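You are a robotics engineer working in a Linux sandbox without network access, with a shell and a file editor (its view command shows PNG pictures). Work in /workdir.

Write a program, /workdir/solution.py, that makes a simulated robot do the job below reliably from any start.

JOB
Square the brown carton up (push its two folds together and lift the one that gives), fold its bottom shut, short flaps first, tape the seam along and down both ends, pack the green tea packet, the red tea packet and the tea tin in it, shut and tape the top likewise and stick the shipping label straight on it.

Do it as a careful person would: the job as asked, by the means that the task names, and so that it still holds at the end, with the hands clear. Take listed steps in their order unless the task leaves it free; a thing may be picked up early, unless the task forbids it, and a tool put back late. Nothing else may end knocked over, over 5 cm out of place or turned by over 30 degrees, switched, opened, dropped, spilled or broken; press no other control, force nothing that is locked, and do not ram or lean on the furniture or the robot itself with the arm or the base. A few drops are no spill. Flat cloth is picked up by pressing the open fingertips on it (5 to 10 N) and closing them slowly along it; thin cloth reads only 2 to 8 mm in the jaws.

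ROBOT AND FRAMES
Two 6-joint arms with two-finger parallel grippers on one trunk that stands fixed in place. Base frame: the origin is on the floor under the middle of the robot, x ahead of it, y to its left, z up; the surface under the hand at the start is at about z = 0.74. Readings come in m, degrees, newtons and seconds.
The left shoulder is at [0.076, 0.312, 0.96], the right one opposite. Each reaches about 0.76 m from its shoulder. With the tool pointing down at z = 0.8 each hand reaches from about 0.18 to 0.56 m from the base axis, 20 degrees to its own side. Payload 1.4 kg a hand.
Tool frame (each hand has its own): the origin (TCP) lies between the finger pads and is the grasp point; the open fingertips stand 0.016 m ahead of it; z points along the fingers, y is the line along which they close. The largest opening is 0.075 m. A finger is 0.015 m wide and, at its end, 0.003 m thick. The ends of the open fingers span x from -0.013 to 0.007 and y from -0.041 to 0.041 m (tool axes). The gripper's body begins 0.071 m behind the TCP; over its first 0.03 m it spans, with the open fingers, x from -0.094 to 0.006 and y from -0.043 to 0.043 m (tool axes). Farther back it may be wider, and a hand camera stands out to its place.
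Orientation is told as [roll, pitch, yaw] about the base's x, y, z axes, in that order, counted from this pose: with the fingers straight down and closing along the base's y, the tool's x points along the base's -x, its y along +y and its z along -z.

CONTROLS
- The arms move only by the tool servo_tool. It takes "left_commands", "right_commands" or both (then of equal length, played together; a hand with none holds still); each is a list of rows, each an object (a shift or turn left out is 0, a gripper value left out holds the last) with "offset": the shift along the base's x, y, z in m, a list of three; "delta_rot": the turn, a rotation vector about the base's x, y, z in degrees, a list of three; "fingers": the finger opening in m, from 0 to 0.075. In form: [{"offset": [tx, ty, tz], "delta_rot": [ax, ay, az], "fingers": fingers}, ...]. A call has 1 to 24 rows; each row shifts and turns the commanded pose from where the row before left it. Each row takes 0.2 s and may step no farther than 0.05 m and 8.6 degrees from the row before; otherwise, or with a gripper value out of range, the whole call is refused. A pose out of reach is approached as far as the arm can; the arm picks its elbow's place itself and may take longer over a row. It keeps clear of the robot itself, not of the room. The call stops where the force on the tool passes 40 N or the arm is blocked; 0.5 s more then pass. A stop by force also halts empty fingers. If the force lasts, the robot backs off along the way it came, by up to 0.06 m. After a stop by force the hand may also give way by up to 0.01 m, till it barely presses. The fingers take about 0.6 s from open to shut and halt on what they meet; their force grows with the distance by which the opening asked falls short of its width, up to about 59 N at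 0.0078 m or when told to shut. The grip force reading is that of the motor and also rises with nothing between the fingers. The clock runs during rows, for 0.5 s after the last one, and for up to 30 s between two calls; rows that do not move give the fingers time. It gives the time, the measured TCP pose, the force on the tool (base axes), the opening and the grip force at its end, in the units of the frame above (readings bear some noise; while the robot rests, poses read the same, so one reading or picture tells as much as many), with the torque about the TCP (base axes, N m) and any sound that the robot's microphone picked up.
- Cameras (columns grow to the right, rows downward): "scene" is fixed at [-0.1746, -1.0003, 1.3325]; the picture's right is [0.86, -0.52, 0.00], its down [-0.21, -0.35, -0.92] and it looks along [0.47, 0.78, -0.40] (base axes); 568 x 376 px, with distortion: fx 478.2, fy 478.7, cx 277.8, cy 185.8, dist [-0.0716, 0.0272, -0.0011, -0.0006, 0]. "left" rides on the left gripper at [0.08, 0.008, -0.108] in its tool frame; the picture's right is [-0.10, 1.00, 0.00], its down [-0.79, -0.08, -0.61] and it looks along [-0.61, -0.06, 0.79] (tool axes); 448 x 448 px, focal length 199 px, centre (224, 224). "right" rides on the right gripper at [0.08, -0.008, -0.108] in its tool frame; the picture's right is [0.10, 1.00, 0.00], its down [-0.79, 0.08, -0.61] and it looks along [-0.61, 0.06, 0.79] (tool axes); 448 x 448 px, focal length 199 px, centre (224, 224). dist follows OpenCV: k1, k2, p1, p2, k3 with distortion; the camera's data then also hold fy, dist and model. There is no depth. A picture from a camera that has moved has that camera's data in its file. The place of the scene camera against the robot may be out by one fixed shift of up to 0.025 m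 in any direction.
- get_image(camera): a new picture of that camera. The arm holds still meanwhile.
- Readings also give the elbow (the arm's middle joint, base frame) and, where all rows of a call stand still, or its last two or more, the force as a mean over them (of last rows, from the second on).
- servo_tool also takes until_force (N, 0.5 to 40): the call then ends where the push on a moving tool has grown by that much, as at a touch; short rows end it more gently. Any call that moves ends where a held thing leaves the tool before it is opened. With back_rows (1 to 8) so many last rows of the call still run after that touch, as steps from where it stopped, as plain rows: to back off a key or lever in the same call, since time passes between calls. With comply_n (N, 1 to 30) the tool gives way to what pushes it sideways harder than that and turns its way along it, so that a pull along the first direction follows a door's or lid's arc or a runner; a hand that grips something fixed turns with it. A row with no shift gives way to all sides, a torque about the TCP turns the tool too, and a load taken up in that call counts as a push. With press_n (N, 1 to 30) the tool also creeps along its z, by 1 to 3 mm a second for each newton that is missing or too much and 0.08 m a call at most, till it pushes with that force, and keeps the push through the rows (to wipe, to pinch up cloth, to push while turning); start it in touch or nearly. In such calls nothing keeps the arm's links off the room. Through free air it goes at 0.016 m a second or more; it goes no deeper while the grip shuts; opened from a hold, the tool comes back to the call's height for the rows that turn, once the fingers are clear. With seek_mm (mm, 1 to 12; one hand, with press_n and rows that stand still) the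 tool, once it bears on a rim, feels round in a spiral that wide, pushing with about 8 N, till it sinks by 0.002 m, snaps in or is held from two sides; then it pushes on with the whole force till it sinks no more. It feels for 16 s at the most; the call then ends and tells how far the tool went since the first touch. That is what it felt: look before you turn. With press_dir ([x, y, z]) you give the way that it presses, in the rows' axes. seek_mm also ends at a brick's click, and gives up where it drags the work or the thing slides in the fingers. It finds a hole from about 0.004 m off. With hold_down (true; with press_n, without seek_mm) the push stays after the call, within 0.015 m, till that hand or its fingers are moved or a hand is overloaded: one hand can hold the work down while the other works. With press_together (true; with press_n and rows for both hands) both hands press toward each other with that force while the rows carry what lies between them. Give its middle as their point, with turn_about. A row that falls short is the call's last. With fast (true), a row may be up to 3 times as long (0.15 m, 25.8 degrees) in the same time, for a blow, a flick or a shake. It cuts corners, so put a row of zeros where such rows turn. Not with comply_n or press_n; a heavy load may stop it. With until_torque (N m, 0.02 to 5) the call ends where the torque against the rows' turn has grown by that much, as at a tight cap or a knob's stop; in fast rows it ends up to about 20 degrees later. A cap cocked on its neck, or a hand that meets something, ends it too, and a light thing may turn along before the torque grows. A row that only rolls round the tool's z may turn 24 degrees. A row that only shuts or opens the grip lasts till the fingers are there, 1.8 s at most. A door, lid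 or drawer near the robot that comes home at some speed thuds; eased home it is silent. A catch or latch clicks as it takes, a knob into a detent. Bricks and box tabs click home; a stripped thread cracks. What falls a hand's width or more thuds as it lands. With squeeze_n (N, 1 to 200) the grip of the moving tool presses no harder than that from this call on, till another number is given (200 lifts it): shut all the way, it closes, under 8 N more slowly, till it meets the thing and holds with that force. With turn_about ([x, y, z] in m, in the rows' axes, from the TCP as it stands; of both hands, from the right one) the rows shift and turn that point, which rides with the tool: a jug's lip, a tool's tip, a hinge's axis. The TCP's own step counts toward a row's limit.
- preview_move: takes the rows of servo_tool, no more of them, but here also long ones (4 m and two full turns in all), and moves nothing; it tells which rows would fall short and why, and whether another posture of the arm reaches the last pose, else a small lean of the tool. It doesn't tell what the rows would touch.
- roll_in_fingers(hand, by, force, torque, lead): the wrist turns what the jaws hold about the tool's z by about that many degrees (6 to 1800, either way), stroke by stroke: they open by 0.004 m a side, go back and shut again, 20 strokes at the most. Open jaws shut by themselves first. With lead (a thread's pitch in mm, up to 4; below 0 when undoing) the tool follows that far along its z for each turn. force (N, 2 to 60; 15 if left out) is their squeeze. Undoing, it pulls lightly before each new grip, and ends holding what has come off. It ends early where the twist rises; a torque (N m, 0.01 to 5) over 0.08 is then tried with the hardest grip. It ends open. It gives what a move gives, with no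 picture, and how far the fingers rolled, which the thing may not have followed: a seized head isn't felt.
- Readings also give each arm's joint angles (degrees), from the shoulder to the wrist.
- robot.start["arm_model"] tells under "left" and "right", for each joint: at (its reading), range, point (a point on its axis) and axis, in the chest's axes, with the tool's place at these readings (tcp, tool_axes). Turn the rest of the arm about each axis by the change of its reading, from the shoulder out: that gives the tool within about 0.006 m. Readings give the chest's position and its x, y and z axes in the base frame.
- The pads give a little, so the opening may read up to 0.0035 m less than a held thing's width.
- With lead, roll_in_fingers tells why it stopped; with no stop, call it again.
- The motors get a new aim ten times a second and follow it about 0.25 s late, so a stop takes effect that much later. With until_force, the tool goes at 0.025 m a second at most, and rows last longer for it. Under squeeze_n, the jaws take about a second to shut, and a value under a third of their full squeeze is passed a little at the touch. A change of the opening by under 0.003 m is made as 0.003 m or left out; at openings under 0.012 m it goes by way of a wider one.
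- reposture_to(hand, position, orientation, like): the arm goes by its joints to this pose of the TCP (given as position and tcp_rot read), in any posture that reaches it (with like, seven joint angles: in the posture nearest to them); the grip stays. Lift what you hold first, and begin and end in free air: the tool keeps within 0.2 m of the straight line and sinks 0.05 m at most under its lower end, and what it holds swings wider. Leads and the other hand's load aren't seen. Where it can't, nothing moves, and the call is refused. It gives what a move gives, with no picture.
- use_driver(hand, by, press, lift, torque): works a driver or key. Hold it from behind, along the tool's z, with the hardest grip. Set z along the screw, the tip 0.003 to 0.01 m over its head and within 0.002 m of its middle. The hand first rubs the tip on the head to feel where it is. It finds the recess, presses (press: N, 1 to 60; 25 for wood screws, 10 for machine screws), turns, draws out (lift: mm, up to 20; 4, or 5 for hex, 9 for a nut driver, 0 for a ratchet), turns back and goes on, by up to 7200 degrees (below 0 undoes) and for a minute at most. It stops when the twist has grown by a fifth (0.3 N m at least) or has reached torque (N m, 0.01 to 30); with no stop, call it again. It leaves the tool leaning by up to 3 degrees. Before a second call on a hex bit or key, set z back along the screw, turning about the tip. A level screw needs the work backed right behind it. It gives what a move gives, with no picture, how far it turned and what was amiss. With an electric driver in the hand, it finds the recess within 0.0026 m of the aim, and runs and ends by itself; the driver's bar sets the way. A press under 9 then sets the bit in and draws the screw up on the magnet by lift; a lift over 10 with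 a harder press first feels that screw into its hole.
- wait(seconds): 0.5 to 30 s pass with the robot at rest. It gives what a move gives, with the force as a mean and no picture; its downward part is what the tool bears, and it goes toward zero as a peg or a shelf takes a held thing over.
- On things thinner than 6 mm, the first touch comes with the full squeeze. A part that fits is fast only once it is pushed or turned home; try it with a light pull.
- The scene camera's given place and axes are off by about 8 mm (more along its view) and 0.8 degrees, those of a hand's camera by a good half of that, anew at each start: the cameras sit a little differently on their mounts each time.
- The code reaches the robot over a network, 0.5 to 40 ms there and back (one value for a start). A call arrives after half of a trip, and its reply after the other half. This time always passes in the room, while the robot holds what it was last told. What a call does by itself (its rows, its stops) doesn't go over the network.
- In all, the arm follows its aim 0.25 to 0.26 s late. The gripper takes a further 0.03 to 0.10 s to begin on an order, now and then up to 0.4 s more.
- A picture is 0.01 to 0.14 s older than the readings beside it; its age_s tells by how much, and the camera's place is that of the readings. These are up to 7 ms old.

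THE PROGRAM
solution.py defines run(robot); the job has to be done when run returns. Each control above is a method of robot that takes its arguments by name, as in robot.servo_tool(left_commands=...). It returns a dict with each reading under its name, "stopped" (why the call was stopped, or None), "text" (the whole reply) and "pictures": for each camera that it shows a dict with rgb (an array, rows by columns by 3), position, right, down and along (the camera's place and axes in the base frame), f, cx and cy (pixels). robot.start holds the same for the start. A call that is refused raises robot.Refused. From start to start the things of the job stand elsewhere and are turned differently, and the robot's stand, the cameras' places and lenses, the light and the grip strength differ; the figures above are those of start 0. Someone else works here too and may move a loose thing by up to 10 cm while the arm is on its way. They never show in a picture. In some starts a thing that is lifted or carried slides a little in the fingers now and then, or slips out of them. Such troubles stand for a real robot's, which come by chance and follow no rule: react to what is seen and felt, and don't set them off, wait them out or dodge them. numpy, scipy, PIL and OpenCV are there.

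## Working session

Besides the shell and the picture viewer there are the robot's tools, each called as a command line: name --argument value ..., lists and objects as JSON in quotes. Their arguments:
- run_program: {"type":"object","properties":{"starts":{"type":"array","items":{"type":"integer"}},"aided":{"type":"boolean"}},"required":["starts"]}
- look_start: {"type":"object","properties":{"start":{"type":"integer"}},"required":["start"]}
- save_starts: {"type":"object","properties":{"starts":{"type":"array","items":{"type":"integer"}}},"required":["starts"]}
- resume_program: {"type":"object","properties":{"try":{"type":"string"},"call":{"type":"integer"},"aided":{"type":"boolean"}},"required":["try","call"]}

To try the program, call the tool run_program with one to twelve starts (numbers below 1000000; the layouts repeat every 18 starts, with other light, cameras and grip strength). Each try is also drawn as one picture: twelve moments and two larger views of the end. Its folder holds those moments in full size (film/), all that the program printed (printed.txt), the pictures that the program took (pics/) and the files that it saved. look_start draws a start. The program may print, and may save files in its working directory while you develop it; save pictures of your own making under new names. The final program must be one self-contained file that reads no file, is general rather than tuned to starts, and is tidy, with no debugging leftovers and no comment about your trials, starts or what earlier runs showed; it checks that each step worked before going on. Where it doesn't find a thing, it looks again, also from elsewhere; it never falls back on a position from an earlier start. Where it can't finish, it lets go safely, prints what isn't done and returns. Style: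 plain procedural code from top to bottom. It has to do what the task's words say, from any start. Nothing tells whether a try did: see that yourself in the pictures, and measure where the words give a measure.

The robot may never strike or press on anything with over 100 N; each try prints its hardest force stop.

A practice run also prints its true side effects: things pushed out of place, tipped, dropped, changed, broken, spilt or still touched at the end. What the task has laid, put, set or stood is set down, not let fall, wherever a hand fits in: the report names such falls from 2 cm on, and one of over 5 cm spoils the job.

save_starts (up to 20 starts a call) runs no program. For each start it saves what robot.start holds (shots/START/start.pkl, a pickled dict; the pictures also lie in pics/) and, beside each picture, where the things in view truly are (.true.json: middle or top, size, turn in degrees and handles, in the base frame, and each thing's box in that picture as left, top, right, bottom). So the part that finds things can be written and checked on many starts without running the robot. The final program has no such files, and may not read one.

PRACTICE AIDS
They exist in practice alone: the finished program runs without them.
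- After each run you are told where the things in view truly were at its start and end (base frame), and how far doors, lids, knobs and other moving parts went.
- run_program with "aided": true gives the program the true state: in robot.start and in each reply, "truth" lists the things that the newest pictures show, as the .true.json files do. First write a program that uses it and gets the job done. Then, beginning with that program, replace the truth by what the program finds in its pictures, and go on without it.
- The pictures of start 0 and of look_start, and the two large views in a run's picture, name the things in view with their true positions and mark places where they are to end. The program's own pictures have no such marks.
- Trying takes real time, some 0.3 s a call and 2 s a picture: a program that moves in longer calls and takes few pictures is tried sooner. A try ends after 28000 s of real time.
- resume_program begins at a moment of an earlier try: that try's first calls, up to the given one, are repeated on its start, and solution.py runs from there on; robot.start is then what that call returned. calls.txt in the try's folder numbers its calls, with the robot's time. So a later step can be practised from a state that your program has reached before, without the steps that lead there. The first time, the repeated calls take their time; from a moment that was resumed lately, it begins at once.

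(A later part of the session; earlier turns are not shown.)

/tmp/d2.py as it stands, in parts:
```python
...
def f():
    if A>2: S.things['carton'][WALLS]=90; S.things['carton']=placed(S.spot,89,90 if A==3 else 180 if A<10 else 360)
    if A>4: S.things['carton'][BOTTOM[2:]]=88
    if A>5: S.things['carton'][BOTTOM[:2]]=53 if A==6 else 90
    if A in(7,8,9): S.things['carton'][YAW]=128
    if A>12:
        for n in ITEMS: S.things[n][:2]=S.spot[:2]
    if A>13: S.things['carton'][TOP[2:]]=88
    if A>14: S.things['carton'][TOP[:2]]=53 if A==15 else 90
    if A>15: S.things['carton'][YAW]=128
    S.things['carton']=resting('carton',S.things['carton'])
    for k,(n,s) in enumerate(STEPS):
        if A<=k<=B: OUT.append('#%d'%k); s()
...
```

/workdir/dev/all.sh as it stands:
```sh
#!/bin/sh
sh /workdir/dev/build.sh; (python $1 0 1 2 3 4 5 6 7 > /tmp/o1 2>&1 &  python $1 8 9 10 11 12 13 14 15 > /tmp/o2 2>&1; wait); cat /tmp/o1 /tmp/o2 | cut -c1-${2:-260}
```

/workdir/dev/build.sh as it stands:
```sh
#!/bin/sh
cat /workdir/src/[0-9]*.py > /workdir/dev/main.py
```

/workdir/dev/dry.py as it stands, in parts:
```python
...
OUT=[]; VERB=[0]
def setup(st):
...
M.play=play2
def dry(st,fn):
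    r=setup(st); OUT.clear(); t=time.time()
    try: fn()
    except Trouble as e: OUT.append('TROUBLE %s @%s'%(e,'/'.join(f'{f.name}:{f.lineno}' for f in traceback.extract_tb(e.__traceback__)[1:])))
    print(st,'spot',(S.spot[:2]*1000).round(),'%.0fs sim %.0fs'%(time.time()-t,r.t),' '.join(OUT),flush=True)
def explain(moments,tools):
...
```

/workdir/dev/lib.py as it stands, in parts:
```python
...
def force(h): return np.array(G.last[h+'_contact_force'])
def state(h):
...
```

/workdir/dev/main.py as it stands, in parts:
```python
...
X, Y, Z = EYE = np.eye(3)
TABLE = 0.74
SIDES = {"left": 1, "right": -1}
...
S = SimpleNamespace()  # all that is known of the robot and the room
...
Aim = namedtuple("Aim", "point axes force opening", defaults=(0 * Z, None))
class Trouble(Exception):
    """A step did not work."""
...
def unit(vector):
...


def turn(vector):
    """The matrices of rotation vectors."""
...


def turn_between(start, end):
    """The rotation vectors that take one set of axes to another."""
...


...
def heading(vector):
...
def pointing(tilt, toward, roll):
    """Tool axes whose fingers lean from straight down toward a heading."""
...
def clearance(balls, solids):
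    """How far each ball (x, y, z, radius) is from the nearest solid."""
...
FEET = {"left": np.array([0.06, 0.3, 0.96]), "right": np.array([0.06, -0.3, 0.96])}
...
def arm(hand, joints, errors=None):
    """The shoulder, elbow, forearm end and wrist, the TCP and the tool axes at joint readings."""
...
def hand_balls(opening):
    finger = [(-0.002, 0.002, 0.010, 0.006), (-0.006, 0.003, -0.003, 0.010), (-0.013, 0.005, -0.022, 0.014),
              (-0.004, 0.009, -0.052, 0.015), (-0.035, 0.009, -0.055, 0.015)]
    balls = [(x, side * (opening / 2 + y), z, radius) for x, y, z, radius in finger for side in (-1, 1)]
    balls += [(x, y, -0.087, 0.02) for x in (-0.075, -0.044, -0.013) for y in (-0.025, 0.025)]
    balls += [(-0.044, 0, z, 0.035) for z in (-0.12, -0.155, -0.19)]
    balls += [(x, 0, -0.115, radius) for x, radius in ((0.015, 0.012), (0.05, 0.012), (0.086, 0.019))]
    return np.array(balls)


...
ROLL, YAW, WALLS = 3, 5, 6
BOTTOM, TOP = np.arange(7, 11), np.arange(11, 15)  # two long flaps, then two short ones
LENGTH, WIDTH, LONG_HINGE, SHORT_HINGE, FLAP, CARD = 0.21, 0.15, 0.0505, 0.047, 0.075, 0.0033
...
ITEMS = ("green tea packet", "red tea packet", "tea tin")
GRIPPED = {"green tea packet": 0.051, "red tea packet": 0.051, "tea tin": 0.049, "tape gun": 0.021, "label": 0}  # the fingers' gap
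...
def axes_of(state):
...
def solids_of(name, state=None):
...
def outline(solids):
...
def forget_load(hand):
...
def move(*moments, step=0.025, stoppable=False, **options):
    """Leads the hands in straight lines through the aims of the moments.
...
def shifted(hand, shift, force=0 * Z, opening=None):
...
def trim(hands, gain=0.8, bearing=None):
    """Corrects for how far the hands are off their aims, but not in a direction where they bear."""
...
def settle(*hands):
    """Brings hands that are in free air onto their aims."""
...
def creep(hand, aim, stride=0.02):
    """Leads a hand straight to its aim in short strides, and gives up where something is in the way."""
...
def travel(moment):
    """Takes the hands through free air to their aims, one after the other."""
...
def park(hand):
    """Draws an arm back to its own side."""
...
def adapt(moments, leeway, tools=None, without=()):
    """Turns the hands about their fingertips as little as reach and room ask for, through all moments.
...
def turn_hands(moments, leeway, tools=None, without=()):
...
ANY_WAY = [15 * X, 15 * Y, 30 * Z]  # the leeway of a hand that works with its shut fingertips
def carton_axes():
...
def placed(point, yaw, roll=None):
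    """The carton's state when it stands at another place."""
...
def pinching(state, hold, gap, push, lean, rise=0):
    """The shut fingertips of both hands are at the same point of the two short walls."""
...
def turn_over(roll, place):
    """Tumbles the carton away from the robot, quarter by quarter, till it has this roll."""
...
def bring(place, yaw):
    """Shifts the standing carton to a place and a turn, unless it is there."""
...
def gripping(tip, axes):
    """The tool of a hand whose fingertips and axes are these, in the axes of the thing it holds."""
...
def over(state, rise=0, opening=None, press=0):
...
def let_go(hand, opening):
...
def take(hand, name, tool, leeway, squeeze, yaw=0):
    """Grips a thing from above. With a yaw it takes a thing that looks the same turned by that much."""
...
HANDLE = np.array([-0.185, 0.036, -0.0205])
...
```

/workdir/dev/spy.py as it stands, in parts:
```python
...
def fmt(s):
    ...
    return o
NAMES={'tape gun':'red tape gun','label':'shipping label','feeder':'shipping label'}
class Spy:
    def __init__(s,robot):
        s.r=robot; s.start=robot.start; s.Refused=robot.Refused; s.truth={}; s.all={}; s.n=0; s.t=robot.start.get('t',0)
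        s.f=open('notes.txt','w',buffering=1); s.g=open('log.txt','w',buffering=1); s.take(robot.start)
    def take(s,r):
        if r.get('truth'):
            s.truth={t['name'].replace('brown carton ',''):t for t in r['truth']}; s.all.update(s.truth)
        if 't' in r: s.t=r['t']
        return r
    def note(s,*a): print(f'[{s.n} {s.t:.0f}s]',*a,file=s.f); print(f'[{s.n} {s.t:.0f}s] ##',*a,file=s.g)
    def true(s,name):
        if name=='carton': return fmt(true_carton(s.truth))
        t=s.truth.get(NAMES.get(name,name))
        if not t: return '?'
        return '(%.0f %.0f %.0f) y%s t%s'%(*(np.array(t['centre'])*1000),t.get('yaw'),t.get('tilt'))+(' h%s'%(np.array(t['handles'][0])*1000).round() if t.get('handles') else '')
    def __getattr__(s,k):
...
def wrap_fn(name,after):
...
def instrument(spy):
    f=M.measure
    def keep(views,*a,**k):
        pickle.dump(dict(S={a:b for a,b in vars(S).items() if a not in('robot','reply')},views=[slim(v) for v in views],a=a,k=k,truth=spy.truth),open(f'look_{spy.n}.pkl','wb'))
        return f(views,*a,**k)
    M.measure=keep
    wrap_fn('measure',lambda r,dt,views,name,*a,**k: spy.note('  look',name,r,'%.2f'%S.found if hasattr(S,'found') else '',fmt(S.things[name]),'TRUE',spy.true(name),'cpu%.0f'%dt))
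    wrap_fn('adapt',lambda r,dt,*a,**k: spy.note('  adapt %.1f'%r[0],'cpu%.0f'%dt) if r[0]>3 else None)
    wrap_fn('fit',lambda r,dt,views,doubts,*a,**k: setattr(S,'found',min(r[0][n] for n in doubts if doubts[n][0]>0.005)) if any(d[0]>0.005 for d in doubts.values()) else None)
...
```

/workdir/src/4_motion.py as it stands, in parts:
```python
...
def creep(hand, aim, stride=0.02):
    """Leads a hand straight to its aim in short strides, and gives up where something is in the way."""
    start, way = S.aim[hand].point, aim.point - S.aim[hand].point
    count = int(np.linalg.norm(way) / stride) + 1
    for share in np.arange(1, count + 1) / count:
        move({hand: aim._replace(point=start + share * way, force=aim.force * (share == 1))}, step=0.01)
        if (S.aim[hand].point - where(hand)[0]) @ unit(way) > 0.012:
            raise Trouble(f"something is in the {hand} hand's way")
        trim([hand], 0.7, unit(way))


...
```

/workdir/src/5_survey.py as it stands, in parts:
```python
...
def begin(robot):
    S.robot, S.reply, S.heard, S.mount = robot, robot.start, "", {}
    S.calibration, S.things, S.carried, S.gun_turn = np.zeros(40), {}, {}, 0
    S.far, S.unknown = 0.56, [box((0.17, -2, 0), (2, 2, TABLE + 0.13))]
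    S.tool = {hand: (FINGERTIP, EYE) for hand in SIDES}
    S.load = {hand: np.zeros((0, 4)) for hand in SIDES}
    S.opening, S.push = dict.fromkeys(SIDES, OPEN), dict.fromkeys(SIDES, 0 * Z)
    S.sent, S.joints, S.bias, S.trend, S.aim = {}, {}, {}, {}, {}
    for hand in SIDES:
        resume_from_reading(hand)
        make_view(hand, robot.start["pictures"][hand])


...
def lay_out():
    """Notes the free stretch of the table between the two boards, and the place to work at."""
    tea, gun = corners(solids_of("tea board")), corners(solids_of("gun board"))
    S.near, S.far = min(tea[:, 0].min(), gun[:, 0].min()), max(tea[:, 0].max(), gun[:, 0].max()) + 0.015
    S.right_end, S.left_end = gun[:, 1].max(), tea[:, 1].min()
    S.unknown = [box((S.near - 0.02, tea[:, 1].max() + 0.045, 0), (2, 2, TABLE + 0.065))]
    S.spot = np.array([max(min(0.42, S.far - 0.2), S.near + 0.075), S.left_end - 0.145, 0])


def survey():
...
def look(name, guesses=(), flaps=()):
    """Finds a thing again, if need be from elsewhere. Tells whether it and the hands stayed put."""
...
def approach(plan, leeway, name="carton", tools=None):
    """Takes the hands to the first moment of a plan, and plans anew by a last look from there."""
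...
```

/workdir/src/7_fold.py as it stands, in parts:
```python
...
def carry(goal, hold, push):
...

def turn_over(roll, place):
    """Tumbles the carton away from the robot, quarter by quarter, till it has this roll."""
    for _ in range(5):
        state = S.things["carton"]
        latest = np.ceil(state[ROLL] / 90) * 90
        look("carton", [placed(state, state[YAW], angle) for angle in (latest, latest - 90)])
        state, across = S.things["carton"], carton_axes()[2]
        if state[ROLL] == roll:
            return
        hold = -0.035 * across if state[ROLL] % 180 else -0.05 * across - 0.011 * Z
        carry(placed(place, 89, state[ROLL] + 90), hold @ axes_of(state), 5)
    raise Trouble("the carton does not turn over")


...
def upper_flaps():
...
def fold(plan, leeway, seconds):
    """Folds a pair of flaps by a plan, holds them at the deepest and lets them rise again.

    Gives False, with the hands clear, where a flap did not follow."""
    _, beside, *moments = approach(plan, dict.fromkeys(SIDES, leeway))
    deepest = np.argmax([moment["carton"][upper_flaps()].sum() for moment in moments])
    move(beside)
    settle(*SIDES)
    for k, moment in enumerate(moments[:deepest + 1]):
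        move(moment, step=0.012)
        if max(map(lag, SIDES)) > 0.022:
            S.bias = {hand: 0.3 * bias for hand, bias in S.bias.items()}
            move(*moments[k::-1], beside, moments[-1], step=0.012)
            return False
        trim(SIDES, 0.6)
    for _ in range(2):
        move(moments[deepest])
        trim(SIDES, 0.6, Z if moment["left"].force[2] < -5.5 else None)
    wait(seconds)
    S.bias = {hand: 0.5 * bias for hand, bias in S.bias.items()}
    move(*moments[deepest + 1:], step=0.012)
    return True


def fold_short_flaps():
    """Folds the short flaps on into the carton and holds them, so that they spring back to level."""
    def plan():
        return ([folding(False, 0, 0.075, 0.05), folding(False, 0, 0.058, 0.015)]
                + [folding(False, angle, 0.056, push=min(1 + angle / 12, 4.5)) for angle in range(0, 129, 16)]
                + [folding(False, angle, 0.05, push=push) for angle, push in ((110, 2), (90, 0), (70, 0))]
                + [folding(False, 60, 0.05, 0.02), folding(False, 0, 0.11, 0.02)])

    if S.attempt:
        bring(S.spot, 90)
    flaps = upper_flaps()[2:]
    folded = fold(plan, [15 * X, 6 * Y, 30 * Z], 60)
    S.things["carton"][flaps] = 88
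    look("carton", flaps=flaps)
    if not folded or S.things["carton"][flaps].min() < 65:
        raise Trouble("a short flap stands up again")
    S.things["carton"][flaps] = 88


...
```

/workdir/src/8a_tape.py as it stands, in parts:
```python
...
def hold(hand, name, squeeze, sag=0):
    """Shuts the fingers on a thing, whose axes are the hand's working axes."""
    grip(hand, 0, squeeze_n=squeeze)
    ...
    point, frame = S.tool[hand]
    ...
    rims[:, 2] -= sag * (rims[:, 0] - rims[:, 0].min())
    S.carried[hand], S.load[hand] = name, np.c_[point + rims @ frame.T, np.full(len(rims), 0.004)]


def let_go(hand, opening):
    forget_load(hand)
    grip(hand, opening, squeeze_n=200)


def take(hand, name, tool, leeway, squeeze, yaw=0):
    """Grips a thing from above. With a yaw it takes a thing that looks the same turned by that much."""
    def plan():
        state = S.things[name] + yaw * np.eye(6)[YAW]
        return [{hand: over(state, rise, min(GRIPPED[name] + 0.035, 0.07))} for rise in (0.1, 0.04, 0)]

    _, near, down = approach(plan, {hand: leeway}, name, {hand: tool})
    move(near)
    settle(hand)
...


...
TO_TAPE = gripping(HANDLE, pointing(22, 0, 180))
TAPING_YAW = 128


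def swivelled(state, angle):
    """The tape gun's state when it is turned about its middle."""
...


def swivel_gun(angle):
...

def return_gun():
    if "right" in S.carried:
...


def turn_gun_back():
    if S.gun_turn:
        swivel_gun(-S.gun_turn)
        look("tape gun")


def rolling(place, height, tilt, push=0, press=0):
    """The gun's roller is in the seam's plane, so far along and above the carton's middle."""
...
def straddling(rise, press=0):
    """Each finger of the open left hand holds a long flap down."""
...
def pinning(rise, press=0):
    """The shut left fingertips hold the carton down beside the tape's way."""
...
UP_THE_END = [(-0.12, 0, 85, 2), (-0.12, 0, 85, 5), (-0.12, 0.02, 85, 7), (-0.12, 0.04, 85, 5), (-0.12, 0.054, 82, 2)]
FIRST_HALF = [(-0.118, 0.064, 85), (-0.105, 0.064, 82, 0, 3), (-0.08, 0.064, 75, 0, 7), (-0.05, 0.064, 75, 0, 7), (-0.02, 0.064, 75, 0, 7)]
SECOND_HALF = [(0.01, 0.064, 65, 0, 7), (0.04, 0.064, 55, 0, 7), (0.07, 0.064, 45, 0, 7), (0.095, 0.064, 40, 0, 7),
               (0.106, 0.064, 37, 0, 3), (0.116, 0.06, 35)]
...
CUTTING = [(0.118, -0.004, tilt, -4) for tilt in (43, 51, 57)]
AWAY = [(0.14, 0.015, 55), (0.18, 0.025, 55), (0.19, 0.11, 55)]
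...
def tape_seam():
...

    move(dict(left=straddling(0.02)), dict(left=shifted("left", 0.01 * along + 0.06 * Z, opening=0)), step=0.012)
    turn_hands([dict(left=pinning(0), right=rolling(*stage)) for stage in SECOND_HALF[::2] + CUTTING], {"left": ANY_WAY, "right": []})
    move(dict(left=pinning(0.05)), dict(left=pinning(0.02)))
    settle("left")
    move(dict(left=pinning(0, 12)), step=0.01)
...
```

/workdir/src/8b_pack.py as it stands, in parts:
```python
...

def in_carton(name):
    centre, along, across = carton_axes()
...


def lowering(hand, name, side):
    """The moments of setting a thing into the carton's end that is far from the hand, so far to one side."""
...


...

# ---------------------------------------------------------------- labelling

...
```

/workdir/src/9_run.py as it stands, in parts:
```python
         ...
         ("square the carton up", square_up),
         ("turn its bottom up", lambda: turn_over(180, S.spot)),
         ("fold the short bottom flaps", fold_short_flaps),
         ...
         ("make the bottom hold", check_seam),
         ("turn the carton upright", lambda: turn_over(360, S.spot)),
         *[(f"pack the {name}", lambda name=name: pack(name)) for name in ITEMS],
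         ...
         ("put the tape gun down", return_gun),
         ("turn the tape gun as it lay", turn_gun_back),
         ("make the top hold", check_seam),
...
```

```bash
cd /workdir && python - <<'E'
p='src/8b_pack.py'; s=open(p).read()
a=s.index('def lowering('); b=s.index('# ---------------------------------------------------------------- labelling')
s=s[:a]+'''def is_free(name, state, margin, others):
    """Whether a thing in this state would keep a margin from the others."""
    points = outline(solids_of(name, state))[0]
    return clearance(np.c_[points, np.zeros(len(points))], [s for other in others if other != name for s in solids_of(other)]).min() > margin


def packing_tool(name):
    """The slanted grip with which the hand and its camera fit between the carton's ends."""
    return gripping(np.array([0 if name == "tea tin" else 0.02, 0, 0.016]), pointing(33, 0, 0))


def best_turn(hand, name, state, tool):
    """The cost of taking a thing in this state, and by which of its turns that look alike."""
    return min((adapt([{hand: over(state + yaw * np.eye(6)[YAW], rise, 0.07)} for rise in (0, 0.1)], {hand: []}, {hand: tool}, [name])[0], yaw)
               for yaw in range(0, 360, 20 if name == "tea tin" else 180))


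def set_within_reach(name):
    """The left hand sets a thing down beside the carton, where the right one can take it."""
    tool = gripping(np.array([0, 0, 0.016]), pointing(28, 0, 0))
    spots = [np.r_[x, S.left_end - y, TABLE, 0, 0, yaw] for x in np.arange(S.near + 0.05, S.far - 0.08, 0.03)
             for y in (0.045, 0.06, 0.08) for yaw in ((0,) if name == "tea tin" else (-25, 0))]
    spots = [spot for spot in spots if is_free(name, spot, 0.007, S.things)]
    if not spots:
        raise Trouble(f"there is no room for the {name}")
    spot = min(spots, key=lambda spot: best_turn("left", name, spot, tool)[0] + best_turn("right", name, spot, packing_tool(name))[0])
    if "left" not in S.carried:
        take("left", name, tool, [12 * Y], 15, best_turn("left", name, S.things[name], tool)[1])
        move(dict(left=shifted("left", 0.07 * Z)), step=0.012)
    spot[YAW] += best_turn("left", name, spot, S.tool["left"])[1]
    travel(dict(left=over(spot, 0.07)))
    settle("left")
    creep("left", over(spot, press=2))
    let_go("left", 0.068)
    move(dict(left=shifted("left", 0.08 * Z)))
    park("left")
    look(name)


def slot(name, end, side):
    """The state of a thing that stands in one end of the carton, so far to one side."""
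    centre, along, across = carton_axes()
    place = centre + end * (0.072 if name == "tea tin" else 0.052) * along + side * across - (SHORT_HINGE - CARD / 2) * Z
    return np.r_[place, 0, 0, heading(end * along + (name == "tea tin") * 6 * side * across)]


def pack(name):
    def plan(end, side):
        return [dict(right=over(slot(name, end, side), rise)) for rise in (0.21, 0.1, 0)]

    if "right" not in S.carried:
        if not S.carried:
            bring(S.packing_spot, 90)
            look(name)
            if in_carton(name):
                return
        if S.carried or best_turn("right", name, S.things[name], packing_tool(name))[0] > 12:
            set_within_reach(name)
        take("right", name, packing_tool(name), [], 15, best_turn("right", name, S.things[name], packing_tool(name))[1])
        move(dict(right=shifted("right", 0.08 * Z)), step=0.012)
    slots = [(end, side) for end in (-1, 1) for side in ((-0.043, -0.036, 0.036, 0.043) if name == "tea tin" else (-0.022, 0.022))
             if is_free(name, slot(name, end, side), 0.004, ITEMS)]
    if not slots:
        raise Trouble(f"there is no room for the {name}")
    end, side = min(slots, key=lambda choice: adapt(plan(*choice), {"right": []})[0])
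    above, _, down = approach(lambda: plan(end, side), {"right": []})
    move(above)
    settle("right")
    creep("right", down["right"]._replace(force=-2 * Z))
    let_go("right", GRIPPED[name] + 0.009)
    creep("right", above["right"], 0.05)
    look(name)
    if not in_carton(name):
        raise Trouble(f"the {name} is not in the carton")


'''+s[b:]
open(p,'w').write(s)
p='src/5_survey.py'; s=open(p).read()
s=s.replace('''S.left_end - 0.145, 0])
''','''S.left_end - 0.145, 0])
    S.packing_spot = np.minimum(S.spot, [1, max(-0.235, S.left_end - 0.24), 0])
''')
open(p,'w').write(s)
p='src/9_run.py'; s=open(p).read()
s=s.replace("turn_over(360, S.spot)","turn_over(360, S.packing_spot)")
open(p,'w').write(s)
p='/workdir/dev/dry.py'; s=open(p).read()
s=s.replace("def dry(st,fn):","""_sw=M.set_within_reach
def sw2(name):
    _sw(name); OUT.append('RELAY%s'%(S.things[name][[0,1,5]]*[1000,1000,1]).round())
M.set_within_reach=sw2
def dry(st,fn):""")
open(p,'w').write(s)
E
sed -i "s/S.things\['carton'\]=placed(S.spot,89/S.things['carton']=placed(S.spot if A<10 else S.packing_spot,89/" /tmp/d2.py
cat > /tmp/f.sh <<'E'
sed 's/#[0-9]* \(#\)/\1/g; s/#[0-9]* \(#\)/\1/g;s/#[0-9]* \(#\)/\1/g; s/#[0-9]* \(#\)/\1/g; s/ [0-9]*s sim [0-9]*s//; s/ #[0-9]*$//'
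E
time K=10,12 sh dev/all.sh /tmp/d2.py 420 | sh /tmp/f.sh
python - <<'E'
import sys; sys.path.insert(0,'/workdir/dev')
from dry import *
for st in range(16):
    setup(st); g=S.things['tape gun']; print(st,'near %.3f far %.3f L %.3f R %.3f'%(S.near,S.far,S.left_end,S.right_end),'handle',(g[:3]+axes_of(g)@HANDLE)[:2],'%.0f'%g[5],'feeder',S.things['feeder'][[0,1,5]])
E
```

```text
0 spot [420. -96.] #10 RELAY[355. -11. -25.] #11 pack:c23{0r:sp-2(j3)} pack:r[sp-2 room114 arm201] settle:r[sp0 room230 arm422] creep:r[sp0 room211 arm425] #12 take:r[sp-0 room121 arm136] pack:c23{2r:carton-7(b10)}
1 spot [ 420. -197.] #11 pack:c5{} #12 pack:c23{2r:carton-7(b11)}
2 spot [420. -93.] #10 RELAY[331.  -8. -25.] #11 pack:c27{0r:sp-2(j3)} TROUBLE the right hand cannot reach @f:17/<lambda>:1870/pack:1774/approach:1166/travel:857
3 spot [ 420. -186.] #11 pack:c10{0r:sp2(j3)} #12 pack:c23{2r:carton-7(b10)}
4 spot [ 480. -297.] #10 pack:c4{} #11 pack:c11{0r:sp1(j3)} #12 take:r[sp1 room109 arm331] pack:c25{2r:carton-7(b10)}
5 spot [ 420. -103.] #10 RELAY[368. -18. -25.] #11 pack:c30{0r:sp-3(j3)} TROUBLE the right hand cannot reach @f:17/<lambda>:1870/pack:1774/approach:1166/travel:857
6 spot [ 420. -246.] #11 pack:c3{} #12 pack:c23{2r:carton-7(b10)}
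7 spot [ 370. -141.] #10 RELAY[328. -56. -25.] #11 RELAY[327. -56. -25.] pack:c3{} #12 pack:c23{2r:carton-7(b11)}
8 spot [ 420. -103.] #10 RELAY[372. -18. -25.] #11 pack:c15{0r:sp0(j3)} pack:r[sp0 room114 arm208] settle:r[sp1 room230 arm425] creep:r[sp1 room196 arm425] #12 take:r[sp0 room121 arm150] pack:c23{2r:carton-7(b10)}
9 spot [ 425. -229.] #10 take:c6{} set_within_reach:l[sp-2 room34 arm253] TROUBLE no free way for the arm @f:17/<lambda>:1870/pack:1766/sw2:44/set_within_reach:1744/park:885
10 spot [ 412. -166.] #10 RELAY[326. -66. -25.] #11 take:c8{} #12 pack:c23{2r:carton-7(b10)}
11 spot [ 424. -148.] #10 RELAY[490. -48.   0.] #11 pack:c4{} #12 pack:c23{2r:carton-7(b11)}
12 spot [ 420. -195.] #10 take:c9{} #11 pack:c4{} #12 pack:c23{2r:carton-7(b10)}
13 spot [ 382. -191.] #10 RELAY[312. -91.   0.] take:c100{0r:carton-7(b6) 1r:carton-10(b12) 2r:carton-10(b12)} #11 RELAY[312. -91.   0.] take:c99{0r:carton-7(b6) 1r:carton-11(b12) 2r:carton-11(b12)} pack:c4{} #12 pack:c23{2r:carton-7(b11)}
14 spot [ 439. -161.] #10 RELAY[504. -61. -25.] #11 pack:c18{0r:sp-0(j3)} pack:r[sp-0 room114 arm270] settle:r[sp0 room231 arm470] creep:r[sp0 room197 arm470] #12 take:r[sp-0 room121 arm192] pack:c23{2r:carton-7(b10)}
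15 spot [ 420. -143.] #10 RELAY[329. -59. -25.] #11 take:c6{} pack:c5{} #12 pack:c23{2r:carton-7(b10)}
0 near 0.305 far 0.685 L 0.049 R -0.385 handle [ 0.451 -0.526] 9 feeder [ 0.542  0.161 -0.588]
1 near 0.265 far 0.632 L -0.052 R -0.496 handle [ 0.389 -0.611] -1 feeder [ 0.519  0.06  -1.046]
2 near 0.281 far 0.634 L 0.052 R -0.381 handle [ 0.405 -0.497] -2 feeder [ 0.522  0.162 -0.282]
3 near 0.272 far 0.632 L -0.041 R -0.484 handle [ 0.401 -0.612] 5 feeder [0.509 0.071 0.432]
4 near 0.405 far 0.775 L -0.152 R -0.601 handle [ 0.549 -0.717] 1 feeder [ 0.646 -0.03   3.15 ]
5 near 0.318 far 0.694 L 0.042 R -0.388 handle [ 0.465 -0.513] 4 feeder [0.553 0.152 0.447]
6 near 0.258 far 0.624 L -0.101 R -0.535 handle [ 0.397 -0.648] -1 feeder [0.495 0.014 1.559]
7 near 0.217 far 0.570 L 0.004 R -0.450 handle [ 0.34  -0.564] 2 feeder [ 0.459  0.115 -0.224]
8 near 0.322 far 0.680 L 0.042 R -0.401 handle [ 0.446 -0.52 ] 2 feeder [ 0.567  0.154 -0.781]
9 near 0.350 far 0.733 L -0.084 R -0.485 handle [ 0.501 -0.622] 8 feeder [  0.46    0.059 171.772]
10 near 0.246 far 0.612 L -0.021 R -0.450 handle [ 0.379 -0.57 ] -5 feeder [ 0.488  0.096 -4.171]
11 near 0.349 far 0.730 L -0.003 R -0.443 handle [ 0.502 -0.559] -2 feeder [0.588 0.116 2.763]
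12 near 0.246 far 0.634 L -0.050 R -0.492 handle [ 0.41  -0.605] 1 feeder [0.488 0.075 3.721]
13 near 0.232 far 0.582 L -0.046 R -0.504 handle [ 0.354 -0.616] -0 feeder [ 0.471  0.065 -0.317]
14 near 0.364 far 0.721 L -0.016 R -0.440 handle [ 0.49 -0.56] -2 feeder [ 0.607  0.097 -1.715]
15 near 0.249 far 0.635 L 0.002 R -0.443 handle [ 0.405 -0.574] 6 feeder [ 0.485  0.113 -0.522]
real	0m17.664s
user	0m29.982s
sys	0m0.662s
```

```bash
cd /workdir && python - <<'E'
p='src/8b_pack.py'; s=open(p).read()
s=s.replace('''    """The state of a thing that stands in one end of the carton, so far to one side."""
    centre, along, across = carton_axes()
    place = centre + end * (0.072 if name == "tea tin" else 0.052) * along + side * across - (SHORT_HINGE - CARD / 2) * Z
    return np.r_[place, 0, 0, heading(end * along + (name == "tea tin") * 6 * side * across)]
''','''    """The state of a thing in one end of the carton and so far to one side. It leans off that side."""
    centre, along, across = carton_axes()
    place = centre + end * (0.072 if name == "tea tin" else 0.052) * along + side * across
    return np.r_[place - (SHORT_HINGE - CARD / 2 - 0.08 * abs(side)) * Z, -190 * end * side, 0, heading(end * along)]
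''')
s=s.replace("for rise in (0.21, 0.1, 0)]","for rise in (0.2, 0.1, 0)]").replace("bring(S.packing_spot, 90)","bring(S.packing_spot, PACKING_YAW)")
s=s.replace('''def in_carton(name):''','''PACKING_YAW = 100


def in_carton(name):''')
s=s.replace("(-0.043, -0.036, 0.036, 0.043)","(-0.044, -0.037, 0.037, 0.044)").replace("(-0.022, 0.022)","(-0.025, 0.025)")
open(p,'w').write(s)
p='src/5_survey.py'; s=open(p).read()
s=s.replace('''max(-0.235, S.left_end - 0.24), 0])''','''max(-0.25 + 0.65 * (S.spot[0] - 0.42), S.left_end - 0.24), 0])''')
open(p,'w').write(s)
p='src/9_run.py'; s=open(p).read()
s=s.replace("turn_over(360, S.packing_spot)","turn_over(360, S.packing_spot, PACKING_YAW)").replace("turn_over(180, S.spot)","turn_over(180, S.spot, 90)")
open(p,'w').write(s)
p='src/7_fold.py'; s=open(p).read()
s=s.replace("def turn_over(roll, place):","def turn_over(roll, place, yaw):").replace("carry(placed(place, 89, state[ROLL] + 90)","carry(placed(place, yaw, state[ROLL] + 90)")
open(p,'w').write(s)
E
sed -i "s/S.packing_spot,89/S.packing_spot,90 if A<10 else 100/" /tmp/d2.py
K=10,14 sh dev/all.sh /tmp/d2.py 420 | sh /tmp/f.sh
python - <<'E'
import sys; sys.path.insert(0,'/workdir/dev')
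from dry import *
setup(9)
for n in S.things: print(n,S.things[n][:6])
E
```

```text
0 spot [420. -96.] #10 RELAY[355. -11. -25.] #12 pack:c4{}
1 spot [ 420. -197.] #12 pack:c5{}
2 spot [420. -93.] #10 RELAY[330.  -8. -25.]
3 spot [ 420. -186.] #12 pack:c8{0r:sp4(j3) 2r:carton2(b14)}
4 spot [ 480. -297.] #11 pack:c24{0r:sp-2(j3)} pack:r[sp-2 room100 arm294] settle:r[sp0 room220 arm512] creep:r[sp0 room202 arm512] #12 take:r[sp-1 room109 arm329] pack:c15{0r:sp1(j3) 2r:carton2(b14)} #13 fold:c21{10l:carton-1(b7)}
5 spot [ 420. -103.] #10 RELAY[368. -18. -25.] #12 pack:c4{}
6 spot [ 420. -246.] #12 pack:c6{}
7 spot [ 370. -141.] #10 RELAY[328. -56. -25.] #11 RELAY[327. -56. -25.] #12 pack:c4{}
8 spot [ 420. -103.] #10 RELAY[372. -18. -25.] #12 pack:c4{}
9 spot [ 425. -229.] #10 take:c6{} RELAY[ 550. -129.  -25.] take:c49{2r:carton2(b17),arm-carton-13} #11 TROUBLE the left hand cannot reach @f:17/<lambda>:1873/pack:1769/sw2:44/set_within_reach:1742/travel:857
10 spot [ 412. -166.] #10 RELAY[326. -66. -25.] #11 take:c8{} #12 pack:c4{}
11 spot [ 424. -148.] #10 RELAY[400. -63. -25.]
12 spot [ 420. -195.] #10 take:c9{} #12 pack:c4{}
13 spot [ 382. -191.] #10 RELAY[ 342. -106.  -25.] #11 RELAY[342. -91.   0.] #12 pack:c4{}
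14 spot [ 439. -161.] #10 RELAY[414. -61. -25.] #12 pack:c19{0r:sp0(j3) 2r:carton2(b14)} pack:r[sp-1 room137 arm140] settle:r[sp0 room222 arm475] creep:r[sp1 room186 arm475] #13 fold:r[sp0 room160 arm39]
15 spot [ 420. -143.] #10 RELAY[329. -59. -25.] #11 take:c6{} #12 pack:c7{0r:sp4(j3) 2r:carton2(b14)}
carton [ 0.508 -0.295  0.746 90.     0.    94.72 ]
feeder [  0.46    0.059   0.748   0.      0.    171.772]
green tea packet [ 0.616 -0.045  0.748  0.     0.    -8.279]
red tea packet [ 0.64   0.116  0.748  0.     0.    -8.222]
tape gun [ 0.689 -0.632  0.777  0.     0.     8.151]
tea tin [0.628 0.035 0.748 0.    0.    0.   ]
tea board [  0.529   0.049   0.74    0.      0.    171.646]
gun board [ 0.542 -0.604  0.74   0.     0.     6.977]
```

```bash
cd /workdir && python - <<'E'
p='src/8b_pack.py'; s=open(p).read()
s=s.replace('''        return [dict(right=over(slot(name, end, side), rise)) for rise in (0.2, 0.1, 0)]
''','''        above, inside, down = (over(slot(name, end, side), rise) for rise in (0.205, 0.11, 0))
        return [dict(right=aim) for aim in (above._replace(axes=turn(-10 * Y) @ above.axes), inside, down._replace(force=-2 * Z))]
''')
s=s.replace('''    above, _, down = approach(lambda: plan(end, side), {"right": []})
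    move(above)
    settle("right")
    creep("right", down["right"]._replace(force=-2 * Z))
    let_go("right", GRIPPED[name] + 0.009)
    creep("right", above["right"], 0.05)
''','''    above, inside, down = approach(lambda: plan(end, side), {"right": []})
    move(above)
    settle("right")
    creep("right", inside["right"])
    creep("right", down["right"])
    let_go("right", GRIPPED[name] + 0.009)
    move(inside, above, step=0.015)
''')
open(p,'w').write(s)
p='src/4_motion.py'; s=open(p).read()
s=s.replace('''    start, way = S.aim[hand].point, aim.point - S.aim[hand].point
''','''    start, way = S.aim[hand], aim.point - S.aim[hand].point
''').replace('''        move({hand: aim._replace(point=start + share * way, force=aim.force * (share == 1))}, step=0.01)
''','''        axes = turn(share * turn_between(start.axes, aim.axes)) @ start.axes
        move({hand: Aim(start.point + share * way, axes, aim.force * (share == 1))}, step=0.01)
''')
open(p,'w').write(s)
p='src/8a_tape.py'; s=open(p).read()
a=s.index('def swivelled('); b=s.index('def return_gun():')
s=s[:a]+'''def gun_change(angle, pull):
    """The change of the tape gun's state when it is turned about its middle and pulled toward the arm."""
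    state = S.things["tape gun"]
    middle = axes_of(state) @ [-0.12, 0.048, 0]
    return np.r_[middle - turn(angle * Z) @ middle + pull * unit((FEET["right"] - state[:3] - middle) * [1, 1, 0]), 0, 0, angle]


def shift_gun(change):
    take("right", "tape gun", TO_SHIFT, [8 * Y], 200)
    start = S.things["tape gun"].copy()
    move(*[dict(right=over(start + share * change, 0.012)) for share in (0, 0.25, 0.5, 0.75, 1)], step=0.008)
    move(dict(right=over(start + change, press=2)), step=0.005)
    S.gun_shift += change
    let_go("right", 0.056)
    move(dict(right=shifted("right", 0.07 * Z)))


def fetch_gun():
    """Takes the tape gun. Where the wrist can't turn far enough for that, it shifts the gun first."""
    def cost(angle, pull):
        moments = [dict(right=over(S.things["tape gun"] + gun_change(angle, pull), rise, 0.056)) for rise in (0, 0.1)]
        return adapt(moments, {"right": []}, {"right": TO_TAPE}, ["tape gun"])[0] + angle / 20 + 30 * pull

    for _ in range(3):
        look("tape gun")
        best = min(((angle, pull) for angle in range(0, 75, 5) for pull in (0, 0.03, 0.06, 0.09)), key=lambda choice: cost(*choice))
        if cost(0, 0) < cost(*best) + 6:
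            take("right", "tape gun", TO_TAPE, [2 * Y], 200)
            S.gun_place = S.things["tape gun"].copy()
            move(dict(right=shifted("right", 0.1 * Z)), step=0.012)
            return
        shift_gun(gun_change(*best))
    raise Trouble("the tape gun can't be taken")


'''+s[b:]
s=s.replace('''def turn_gun_back():
    if S.gun_turn:
        swivel_gun(-S.gun_turn)
''','''def lay_gun_as_it_was():
    if S.gun_shift.any():
        shift_gun(-S.gun_shift)
''').replace("TO_TURN","TO_SHIFT")
open(p,'w').write(s)
p='src/5_survey.py'; s=open(p).read()
s=s.replace("S.carried, S.gun_turn = np.zeros(40), {}, {}, 0","S.carried, S.gun_shift = np.zeros(40), {}, {}, np.zeros(6)")
open(p,'w').write(s)
p='src/9_run.py'; s=open(p).read()
s=s.replace('("turn the tape gun as it lay", turn_gun_back)','("lay the tape gun as it was", lay_gun_as_it_was)')
open(p,'w').write(s)
E
sh dev/build.sh
cat > /tmp/g1.py <<'E'
import sys; sys.path.insert(0,'/workdir/dev')
from dry import *
import dry as D
A=D._adapt
def costs(x,y,yaw,top):
    S.things['carton'][WALLS]=90; S.things['carton'][BOTTOM]=90; S.things['carton'][TOP]=90*top
    S.things['carton']=placed([x,y],yaw,360 if top else 180)
    S.carried={}; 
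    c3=A([pinching(S.things['carton'],0.02*Z@axes_of(S.things['carton']),g,0,l,r) for g,l,r in((0,35,0),(0.055,45,0.08))],dict.fromkeys(SIDES,ANY_WAY))[0]
    S.tool['right']=TO_TAPE; S.carried={'right':'tape gun'}; S.opening['right']=0.021
    c1,t=A([dict(right=rolling(-0.2,0.12,60),left=straddling(0.1))]+[dict(right=rolling(*s),left=straddling(0)) for s in((-0.2,0.05,80),UP_THE_END[0],FIRST_HALF[0],FIRST_HALF[-1])],{"right":[],"left":[5*X,12*Y,8*Z]})
    m=[dict(left=pinning(0.05),right=rolling(*FIRST_HALF[-1]))]+[dict(left=pinning(0),right=rolling(*s)) for s in SECOND_HALF[::2]+CUTTING[::2]+AWAY[1:2]]
    c2,t2=A(m,{"left":ANY_WAY,"right":[]})
    return c1,c2,c3,explain(m,t2)
for st in map(int,sys.argv[1:]):
    setup(st)
    for n in ITEMS: del S.things[n]
    for yaw in(118,128,138):
        for dx in(0,-0.03):
            x,y=S.spot[0]+dx,min(-0.16,S.left_end-0.145)
            print(st,'%.3f %.3f %d'%(x,y,yaw),*['| %.0f %.0f %.0f %s'%(*c[:3],c[3][:70]) for c in(costs(x,y,yaw,0),costs(x,y,yaw,1))],flush=True)
E
(python /tmp/g1.py 0 6 > /tmp/o1 & python /tmp/g1.py 4 7 > /tmp/o2; wait); cat /tmp/o1 /tmp/o2
```

```text
0 0.420 -0.160 118 | 0 0 0  | 0 0 0 
0 0.390 -0.160 118 | 0 0 0  | 0 0 1 
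0 0.420 -0.160 128 | 0 0 0  | 0 0 0 
0 0.390 -0.160 128 | 0 0 0  | 0 0 1 
0 0.420 -0.160 138 | 0 0 2  | 0 0 0 
0 0.390 -0.160 138 | 0 0 1  | 0 0 2 
6 0.420 -0.246 118 | 0 1 0  | 0 0 0 
6 0.390 -0.246 118 | 0 0 0  | 0 0 1 
6 0.420 -0.246 128 | 0 0 3  | 0 0 0 
6 0.390 -0.246 128 | 0 0 2  | 0 0 2 
6 0.420 -0.246 138 | 0 0 6  | 0 1 2 
6 0.390 -0.246 138 | 0 0 4  | 0 0 3 
4 0.480 -0.297 118 | 1 4 3  | 0 3 1 
4 0.450 -0.297 118 | 0 2 3  | 0 2 1 
4 0.480 -0.297 128 | 1 2 10  | 0 1 6 
4 0.450 -0.297 128 | 1 1 7  | 0 0 3 
4 0.480 -0.297 138 | 411 0 13  | 0 7 8 4r:sp3(j2)
4 0.450 -0.297 138 | 154 0 10  | 0 14 6 4r:sp1(j2)
7 0.370 -0.160 118 | 0 0 0  | 0 0 2 
7 0.340 -0.160 118 | 0 0 0  | 0 0 2 
7 0.370 -0.160 128 | 0 0 0  | 0 0 2 
7 0.340 -0.160 128 | 0 173 0 3r:room-17(b18),arm-room-11 4r:room-10(b18),arm-room-4 6r:room-16(b18) | 0 173 2 3r:room-17(b18),arm-room-11 4r:room-10(b18),arm-room-4 6r:room-16(b18)
7 0.370 -0.160 138 | 0 25 1 3r:room2(b18),arm-room-2 6r:room4(b18),arm-room-3 | 0 25 2 3r:room2(b18),arm-room-2 6r:room4(b18),arm-room-3
7 0.340 -0.160 138 | 0 367 1 3r:room-9(b17),arm-room-28 4r:room0(b18),arm-room-18 6r:room-10(b17),a | 0 367 2 3r:room-9(b17),arm-room-28 4r:room0(b18),arm-room-18 6r:room-10(b17),a
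```

```bash
cd /workdir && python - <<'E'
p='src/8a_tape.py'; s=open(p).read()
s=s.replace("TAPING_YAW = 128","TAPING_YAW = 122")
s=s.replace('''    move(dict(left=straddling(0.02)), dict(left=shifted("left", 0.01 * along + 0.06 * Z, opening=0)), step=0.012)
    turn_hands([dict(left=pinning(0), right=rolling(*stage)) for stage in SECOND_HALF[::2] + CUTTING], {"left": ANY_WAY, "right": []})
    move(dict(left=pinning(0.05)), dict(left=pinning(0.02)))
''','''    move(dict(left=straddling(0.02)), dict(left=shifted("left", 0.02 * along + 0.06 * Z, opening=0)), step=0.012)
    turn_hands([dict(left=pinning(0.05))] + [dict(left=pinning(0), right=rolling(*stage)) for stage in SECOND_HALF[::2] + CUTTING],
               {"left": ANY_WAY, "right": []})
    travel(dict(left=pinning(0.05)))
    move(dict(left=pinning(0.02)))
''')
open(p,'w').write(s)
E
sed -i 's/YAW\]=128/YAW]=122/g' /tmp/d2.py
K=15,99 sh dev/all.sh /tmp/d2.py 420 | sh /tmp/f.sh;  K=6,9 sh dev/all.sh /tmp/d2.py 420 | sh /tmp/f.sh
```

```text
0 spot [420. -96.]
1 spot [ 420. -197.]
2 spot [420. -93.] #15 tape_seam:r[sp30 room79 arm-1] tape_seam:l[sp17 room96 arm1]
3 spot [ 420. -186.]
4 spot [ 480. -297.] #15 carry:c8{} take:c10{} grip:r[sp19 room-4 arm153] take:c8{0r:sp5(j5) 1r:sp5(j5) 2r:sp5(j5)} #16 return_gun:c7{0r:sp5(j5) 1r:sp5(j5) 2r:sp5(j5)} #17 TROUBLE the right hand cannot reach @f:17/lay_gun_as_it_was:1609/shift_gun:1571/move:734
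5 spot [ 420. -103.]
6 spot [ 420. -246.]
7 spot [ 370. -141.]
8 spot [ 420. -103.] #15 tape_seam:r[sp33 room78 arm-0]
9 spot [ 425. -229.] #15 TROUBLE the right hand cannot reach @f:17/tape_seam:1657/fetch_gun:1592/shift_gun:1575/move:734
10 spot [ 412. -166.]
11 spot [ 424. -148.] #15 tape_seam:r[sp34 room79 arm-0]
12 spot [ 420. -195.]
13 spot [ 382. -191.]
14 spot [ 439. -161.] #15 tape_seam:r[sp37 room88 arm-1] tape_seam:l[sp14 room88 arm0]
15 spot [ 420. -143.]
0 spot [420. -96.]
1 spot [ 420. -197.]
2 spot [420. -93.]
3 spot [ 420. -186.]
4 spot [ 480. -297.] #6 carry:c12{} take:c10{} grip:r[sp19 room-4 arm240] take:c8{0r:sp5(j5) 1r:sp5(j5) 2r:sp5(j5)} roll_tape:r[sp30 room140 arm1] #7 return_gun:c7{0r:sp5(j5) 1r:sp5(j5) 2r:sp5(j5)}
5 spot [ 420. -103.]
6 spot [ 420. -246.]
7 spot [ 370. -141.]
8 spot [ 420. -103.]
9 spot [ 425. -229.] #6 TROUBLE the right hand cannot reach @f:17/tape_seam:1657/fetch_gun:1592/shift_gun:1575/move:734
10 spot [ 412. -166.]
11 spot [ 424. -148.]
12 spot [ 420. -195.]
13 spot [ 382. -191.]
14 spot [ 439. -161.]
15 spot [ 420. -143.]
```

```bash
cd /workdir && python - <<'E'
p='src/8a_tape.py'; s=open(p).read()
s=s.replace('''def take(hand, name, tool, leeway, squeeze, yaw=0):
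    """Grips a thing from above. With a yaw it takes a thing that looks the same turned by that much."""
    def plan():
        state = S.things[name] + yaw * np.eye(6)[YAW]
        return [{hand: over(state, rise, min(GRIPPED[name] + 0.035, 0.07))} for rise in (0.1, 0.04, 0)]

    _, near, down = approach(plan, {hand: leeway}, name, {hand: tool})
''','''def take(hand, name, tool, leeway, squeeze, yaw=0, goals=()):
    """Grips a thing from above, so that it can be set down at the goals.

    With a yaw it takes a thing that looks the same when turned by that much."""
    def plan():
        state, opening = S.things[name] + yaw * np.eye(6)[YAW], min(GRIPPED[name] + 0.035, 0.07)
        return ([{hand: over(state, rise, opening)} for rise in (0.1, 0.04, 0)]
                + [{hand: over(goal, rise)} for goal in goals for rise in (0.07, 0)])

    _, near, down, *_ = approach(plan, {hand: leeway}, name, {hand: tool})
''')
s=s.replace('''    take("right", "tape gun", TO_SHIFT, [8 * Y], 200)
''','''    take("right", "tape gun", TO_SHIFT, [8 * Y], 200, goals=[S.things["tape gun"] + change])
''')
s=s.replace('''np.full(len(rims), 0.004)]
''','''np.full(len(rims), 0.004)]
    S.opening[hand] = GRIPPED[name]
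''')
s=s.replace('''def let_go(hand, opening):
    forget_load(hand)
''','''def let_go(hand, opening):
    S.things[S.carried[hand]] = np.r_[S.aim[hand].point, 0, 0, heading(S.aim[hand].axes[:, 0])]
    forget_load(hand)
''')
s=s.replace('''    if "right" not in S.carried:
        bring(''','''    if S.attempt:
        look("carton", flaps=upper_flaps()[:2])
    if "right" not in S.carried:
        bring(''')
open(p,'w').write(s)
p='src/8b_pack.py'; s=open(p).read()
s=s.replace('''    if "left" not in S.carried:
        take("left", name, tool, [12 * Y], 15, best_turn("left", name, S.things[name], tool)[1])
        move(dict(left=shifted("left", 0.07 * Z)), step=0.012)
    spot[YAW] += best_turn("left", name, spot, S.tool["left"])[1]
''','''    spot[YAW] += best_turn("left", name, spot, tool)[1]
    if "left" not in S.carried:
        take("left", name, tool, [12 * Y], 15, best_turn("left", name, S.things[name], tool)[1], [spot])
        move(dict(left=shifted("left", 0.07 * Z)), step=0.012)
''').replace('''    move(dict(left=shifted("left", 0.08 * Z)))
''','''    move(dict(left=over(spot, 0.07)))
''')
open(p,'w').write(s)
p='src/7_fold.py'; s=open(p).read()
s=s.replace('''        trim(SIDES, 0.6, Z if moment["left"].force[2] < -5.5 else None)
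''','''        trim(SIDES, 0.6)
''')
open(p,'w').write(s)
p='dev/spy.py'; s=open(p).read()
s=s.replace("""    wrap_fn('adapt',lambda r,dt,*a,**k: spy.note('  adapt %.1f'%r[0],'cpu%.0f'%dt) if r[0]>3 else None)""","""    wrap_fn('adapt',lambda r,dt,*a,**k: spy.note('  adapt %.1f'%r[0],'cpu%.0f'%dt) if r[0]>6 and 'turn_hands' in [f.name for f in traceback.extract_stack()] else None)
    wrap_fn('measure_grip',lambda r,dt,views,hand: spy.note('  grip',S.carried[hand],(S.tool[hand][0]*1000).round(),fmt(S.things[S.carried[hand]]),'TRUE',spy.true(S.carried[hand])))""")
s=s.replace("""        t=s.truth.get(NAMES.get(name,name))
""","""        t=s.truth.get(NAMES.get(name,name))
        if 'packet' in name and s.packets: t=min(s.packets,key=lambda t:np.linalg.norm(np.array(t['centre'])-S.things[name][:3]))
""").replace("s.all.update(s.truth)","s.all.update(s.truth); s.packets=[t for t in r['truth'] if t['name']=='tea packet']").replace("s.truth={};","s.truth={}; s.packets=[];")
s=s.replace("NAMES={'tape gun':'red tape gun','label':'shipping label','feeder':'shipping label'}","NAMES={'tape gun':'red tape gun','label':'shipping label','feeder':'shipping label'}")
open(p,'w').write(s)
E
sh dev/build.sh; K=15,17 python /tmp/d2.py 4 9 | sh /tmp/f.sh
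```

```text
4 spot [ 480. -297.] #15 carry:c8{} take:c10{4r:tape g-6(b6)} grip:r[sp19 room-4 arm153] #17 take:c9{4r:tape g-5(b21)} grip:r[sp40 room-3 arm577]
9 spot [ 425. -229.]
```

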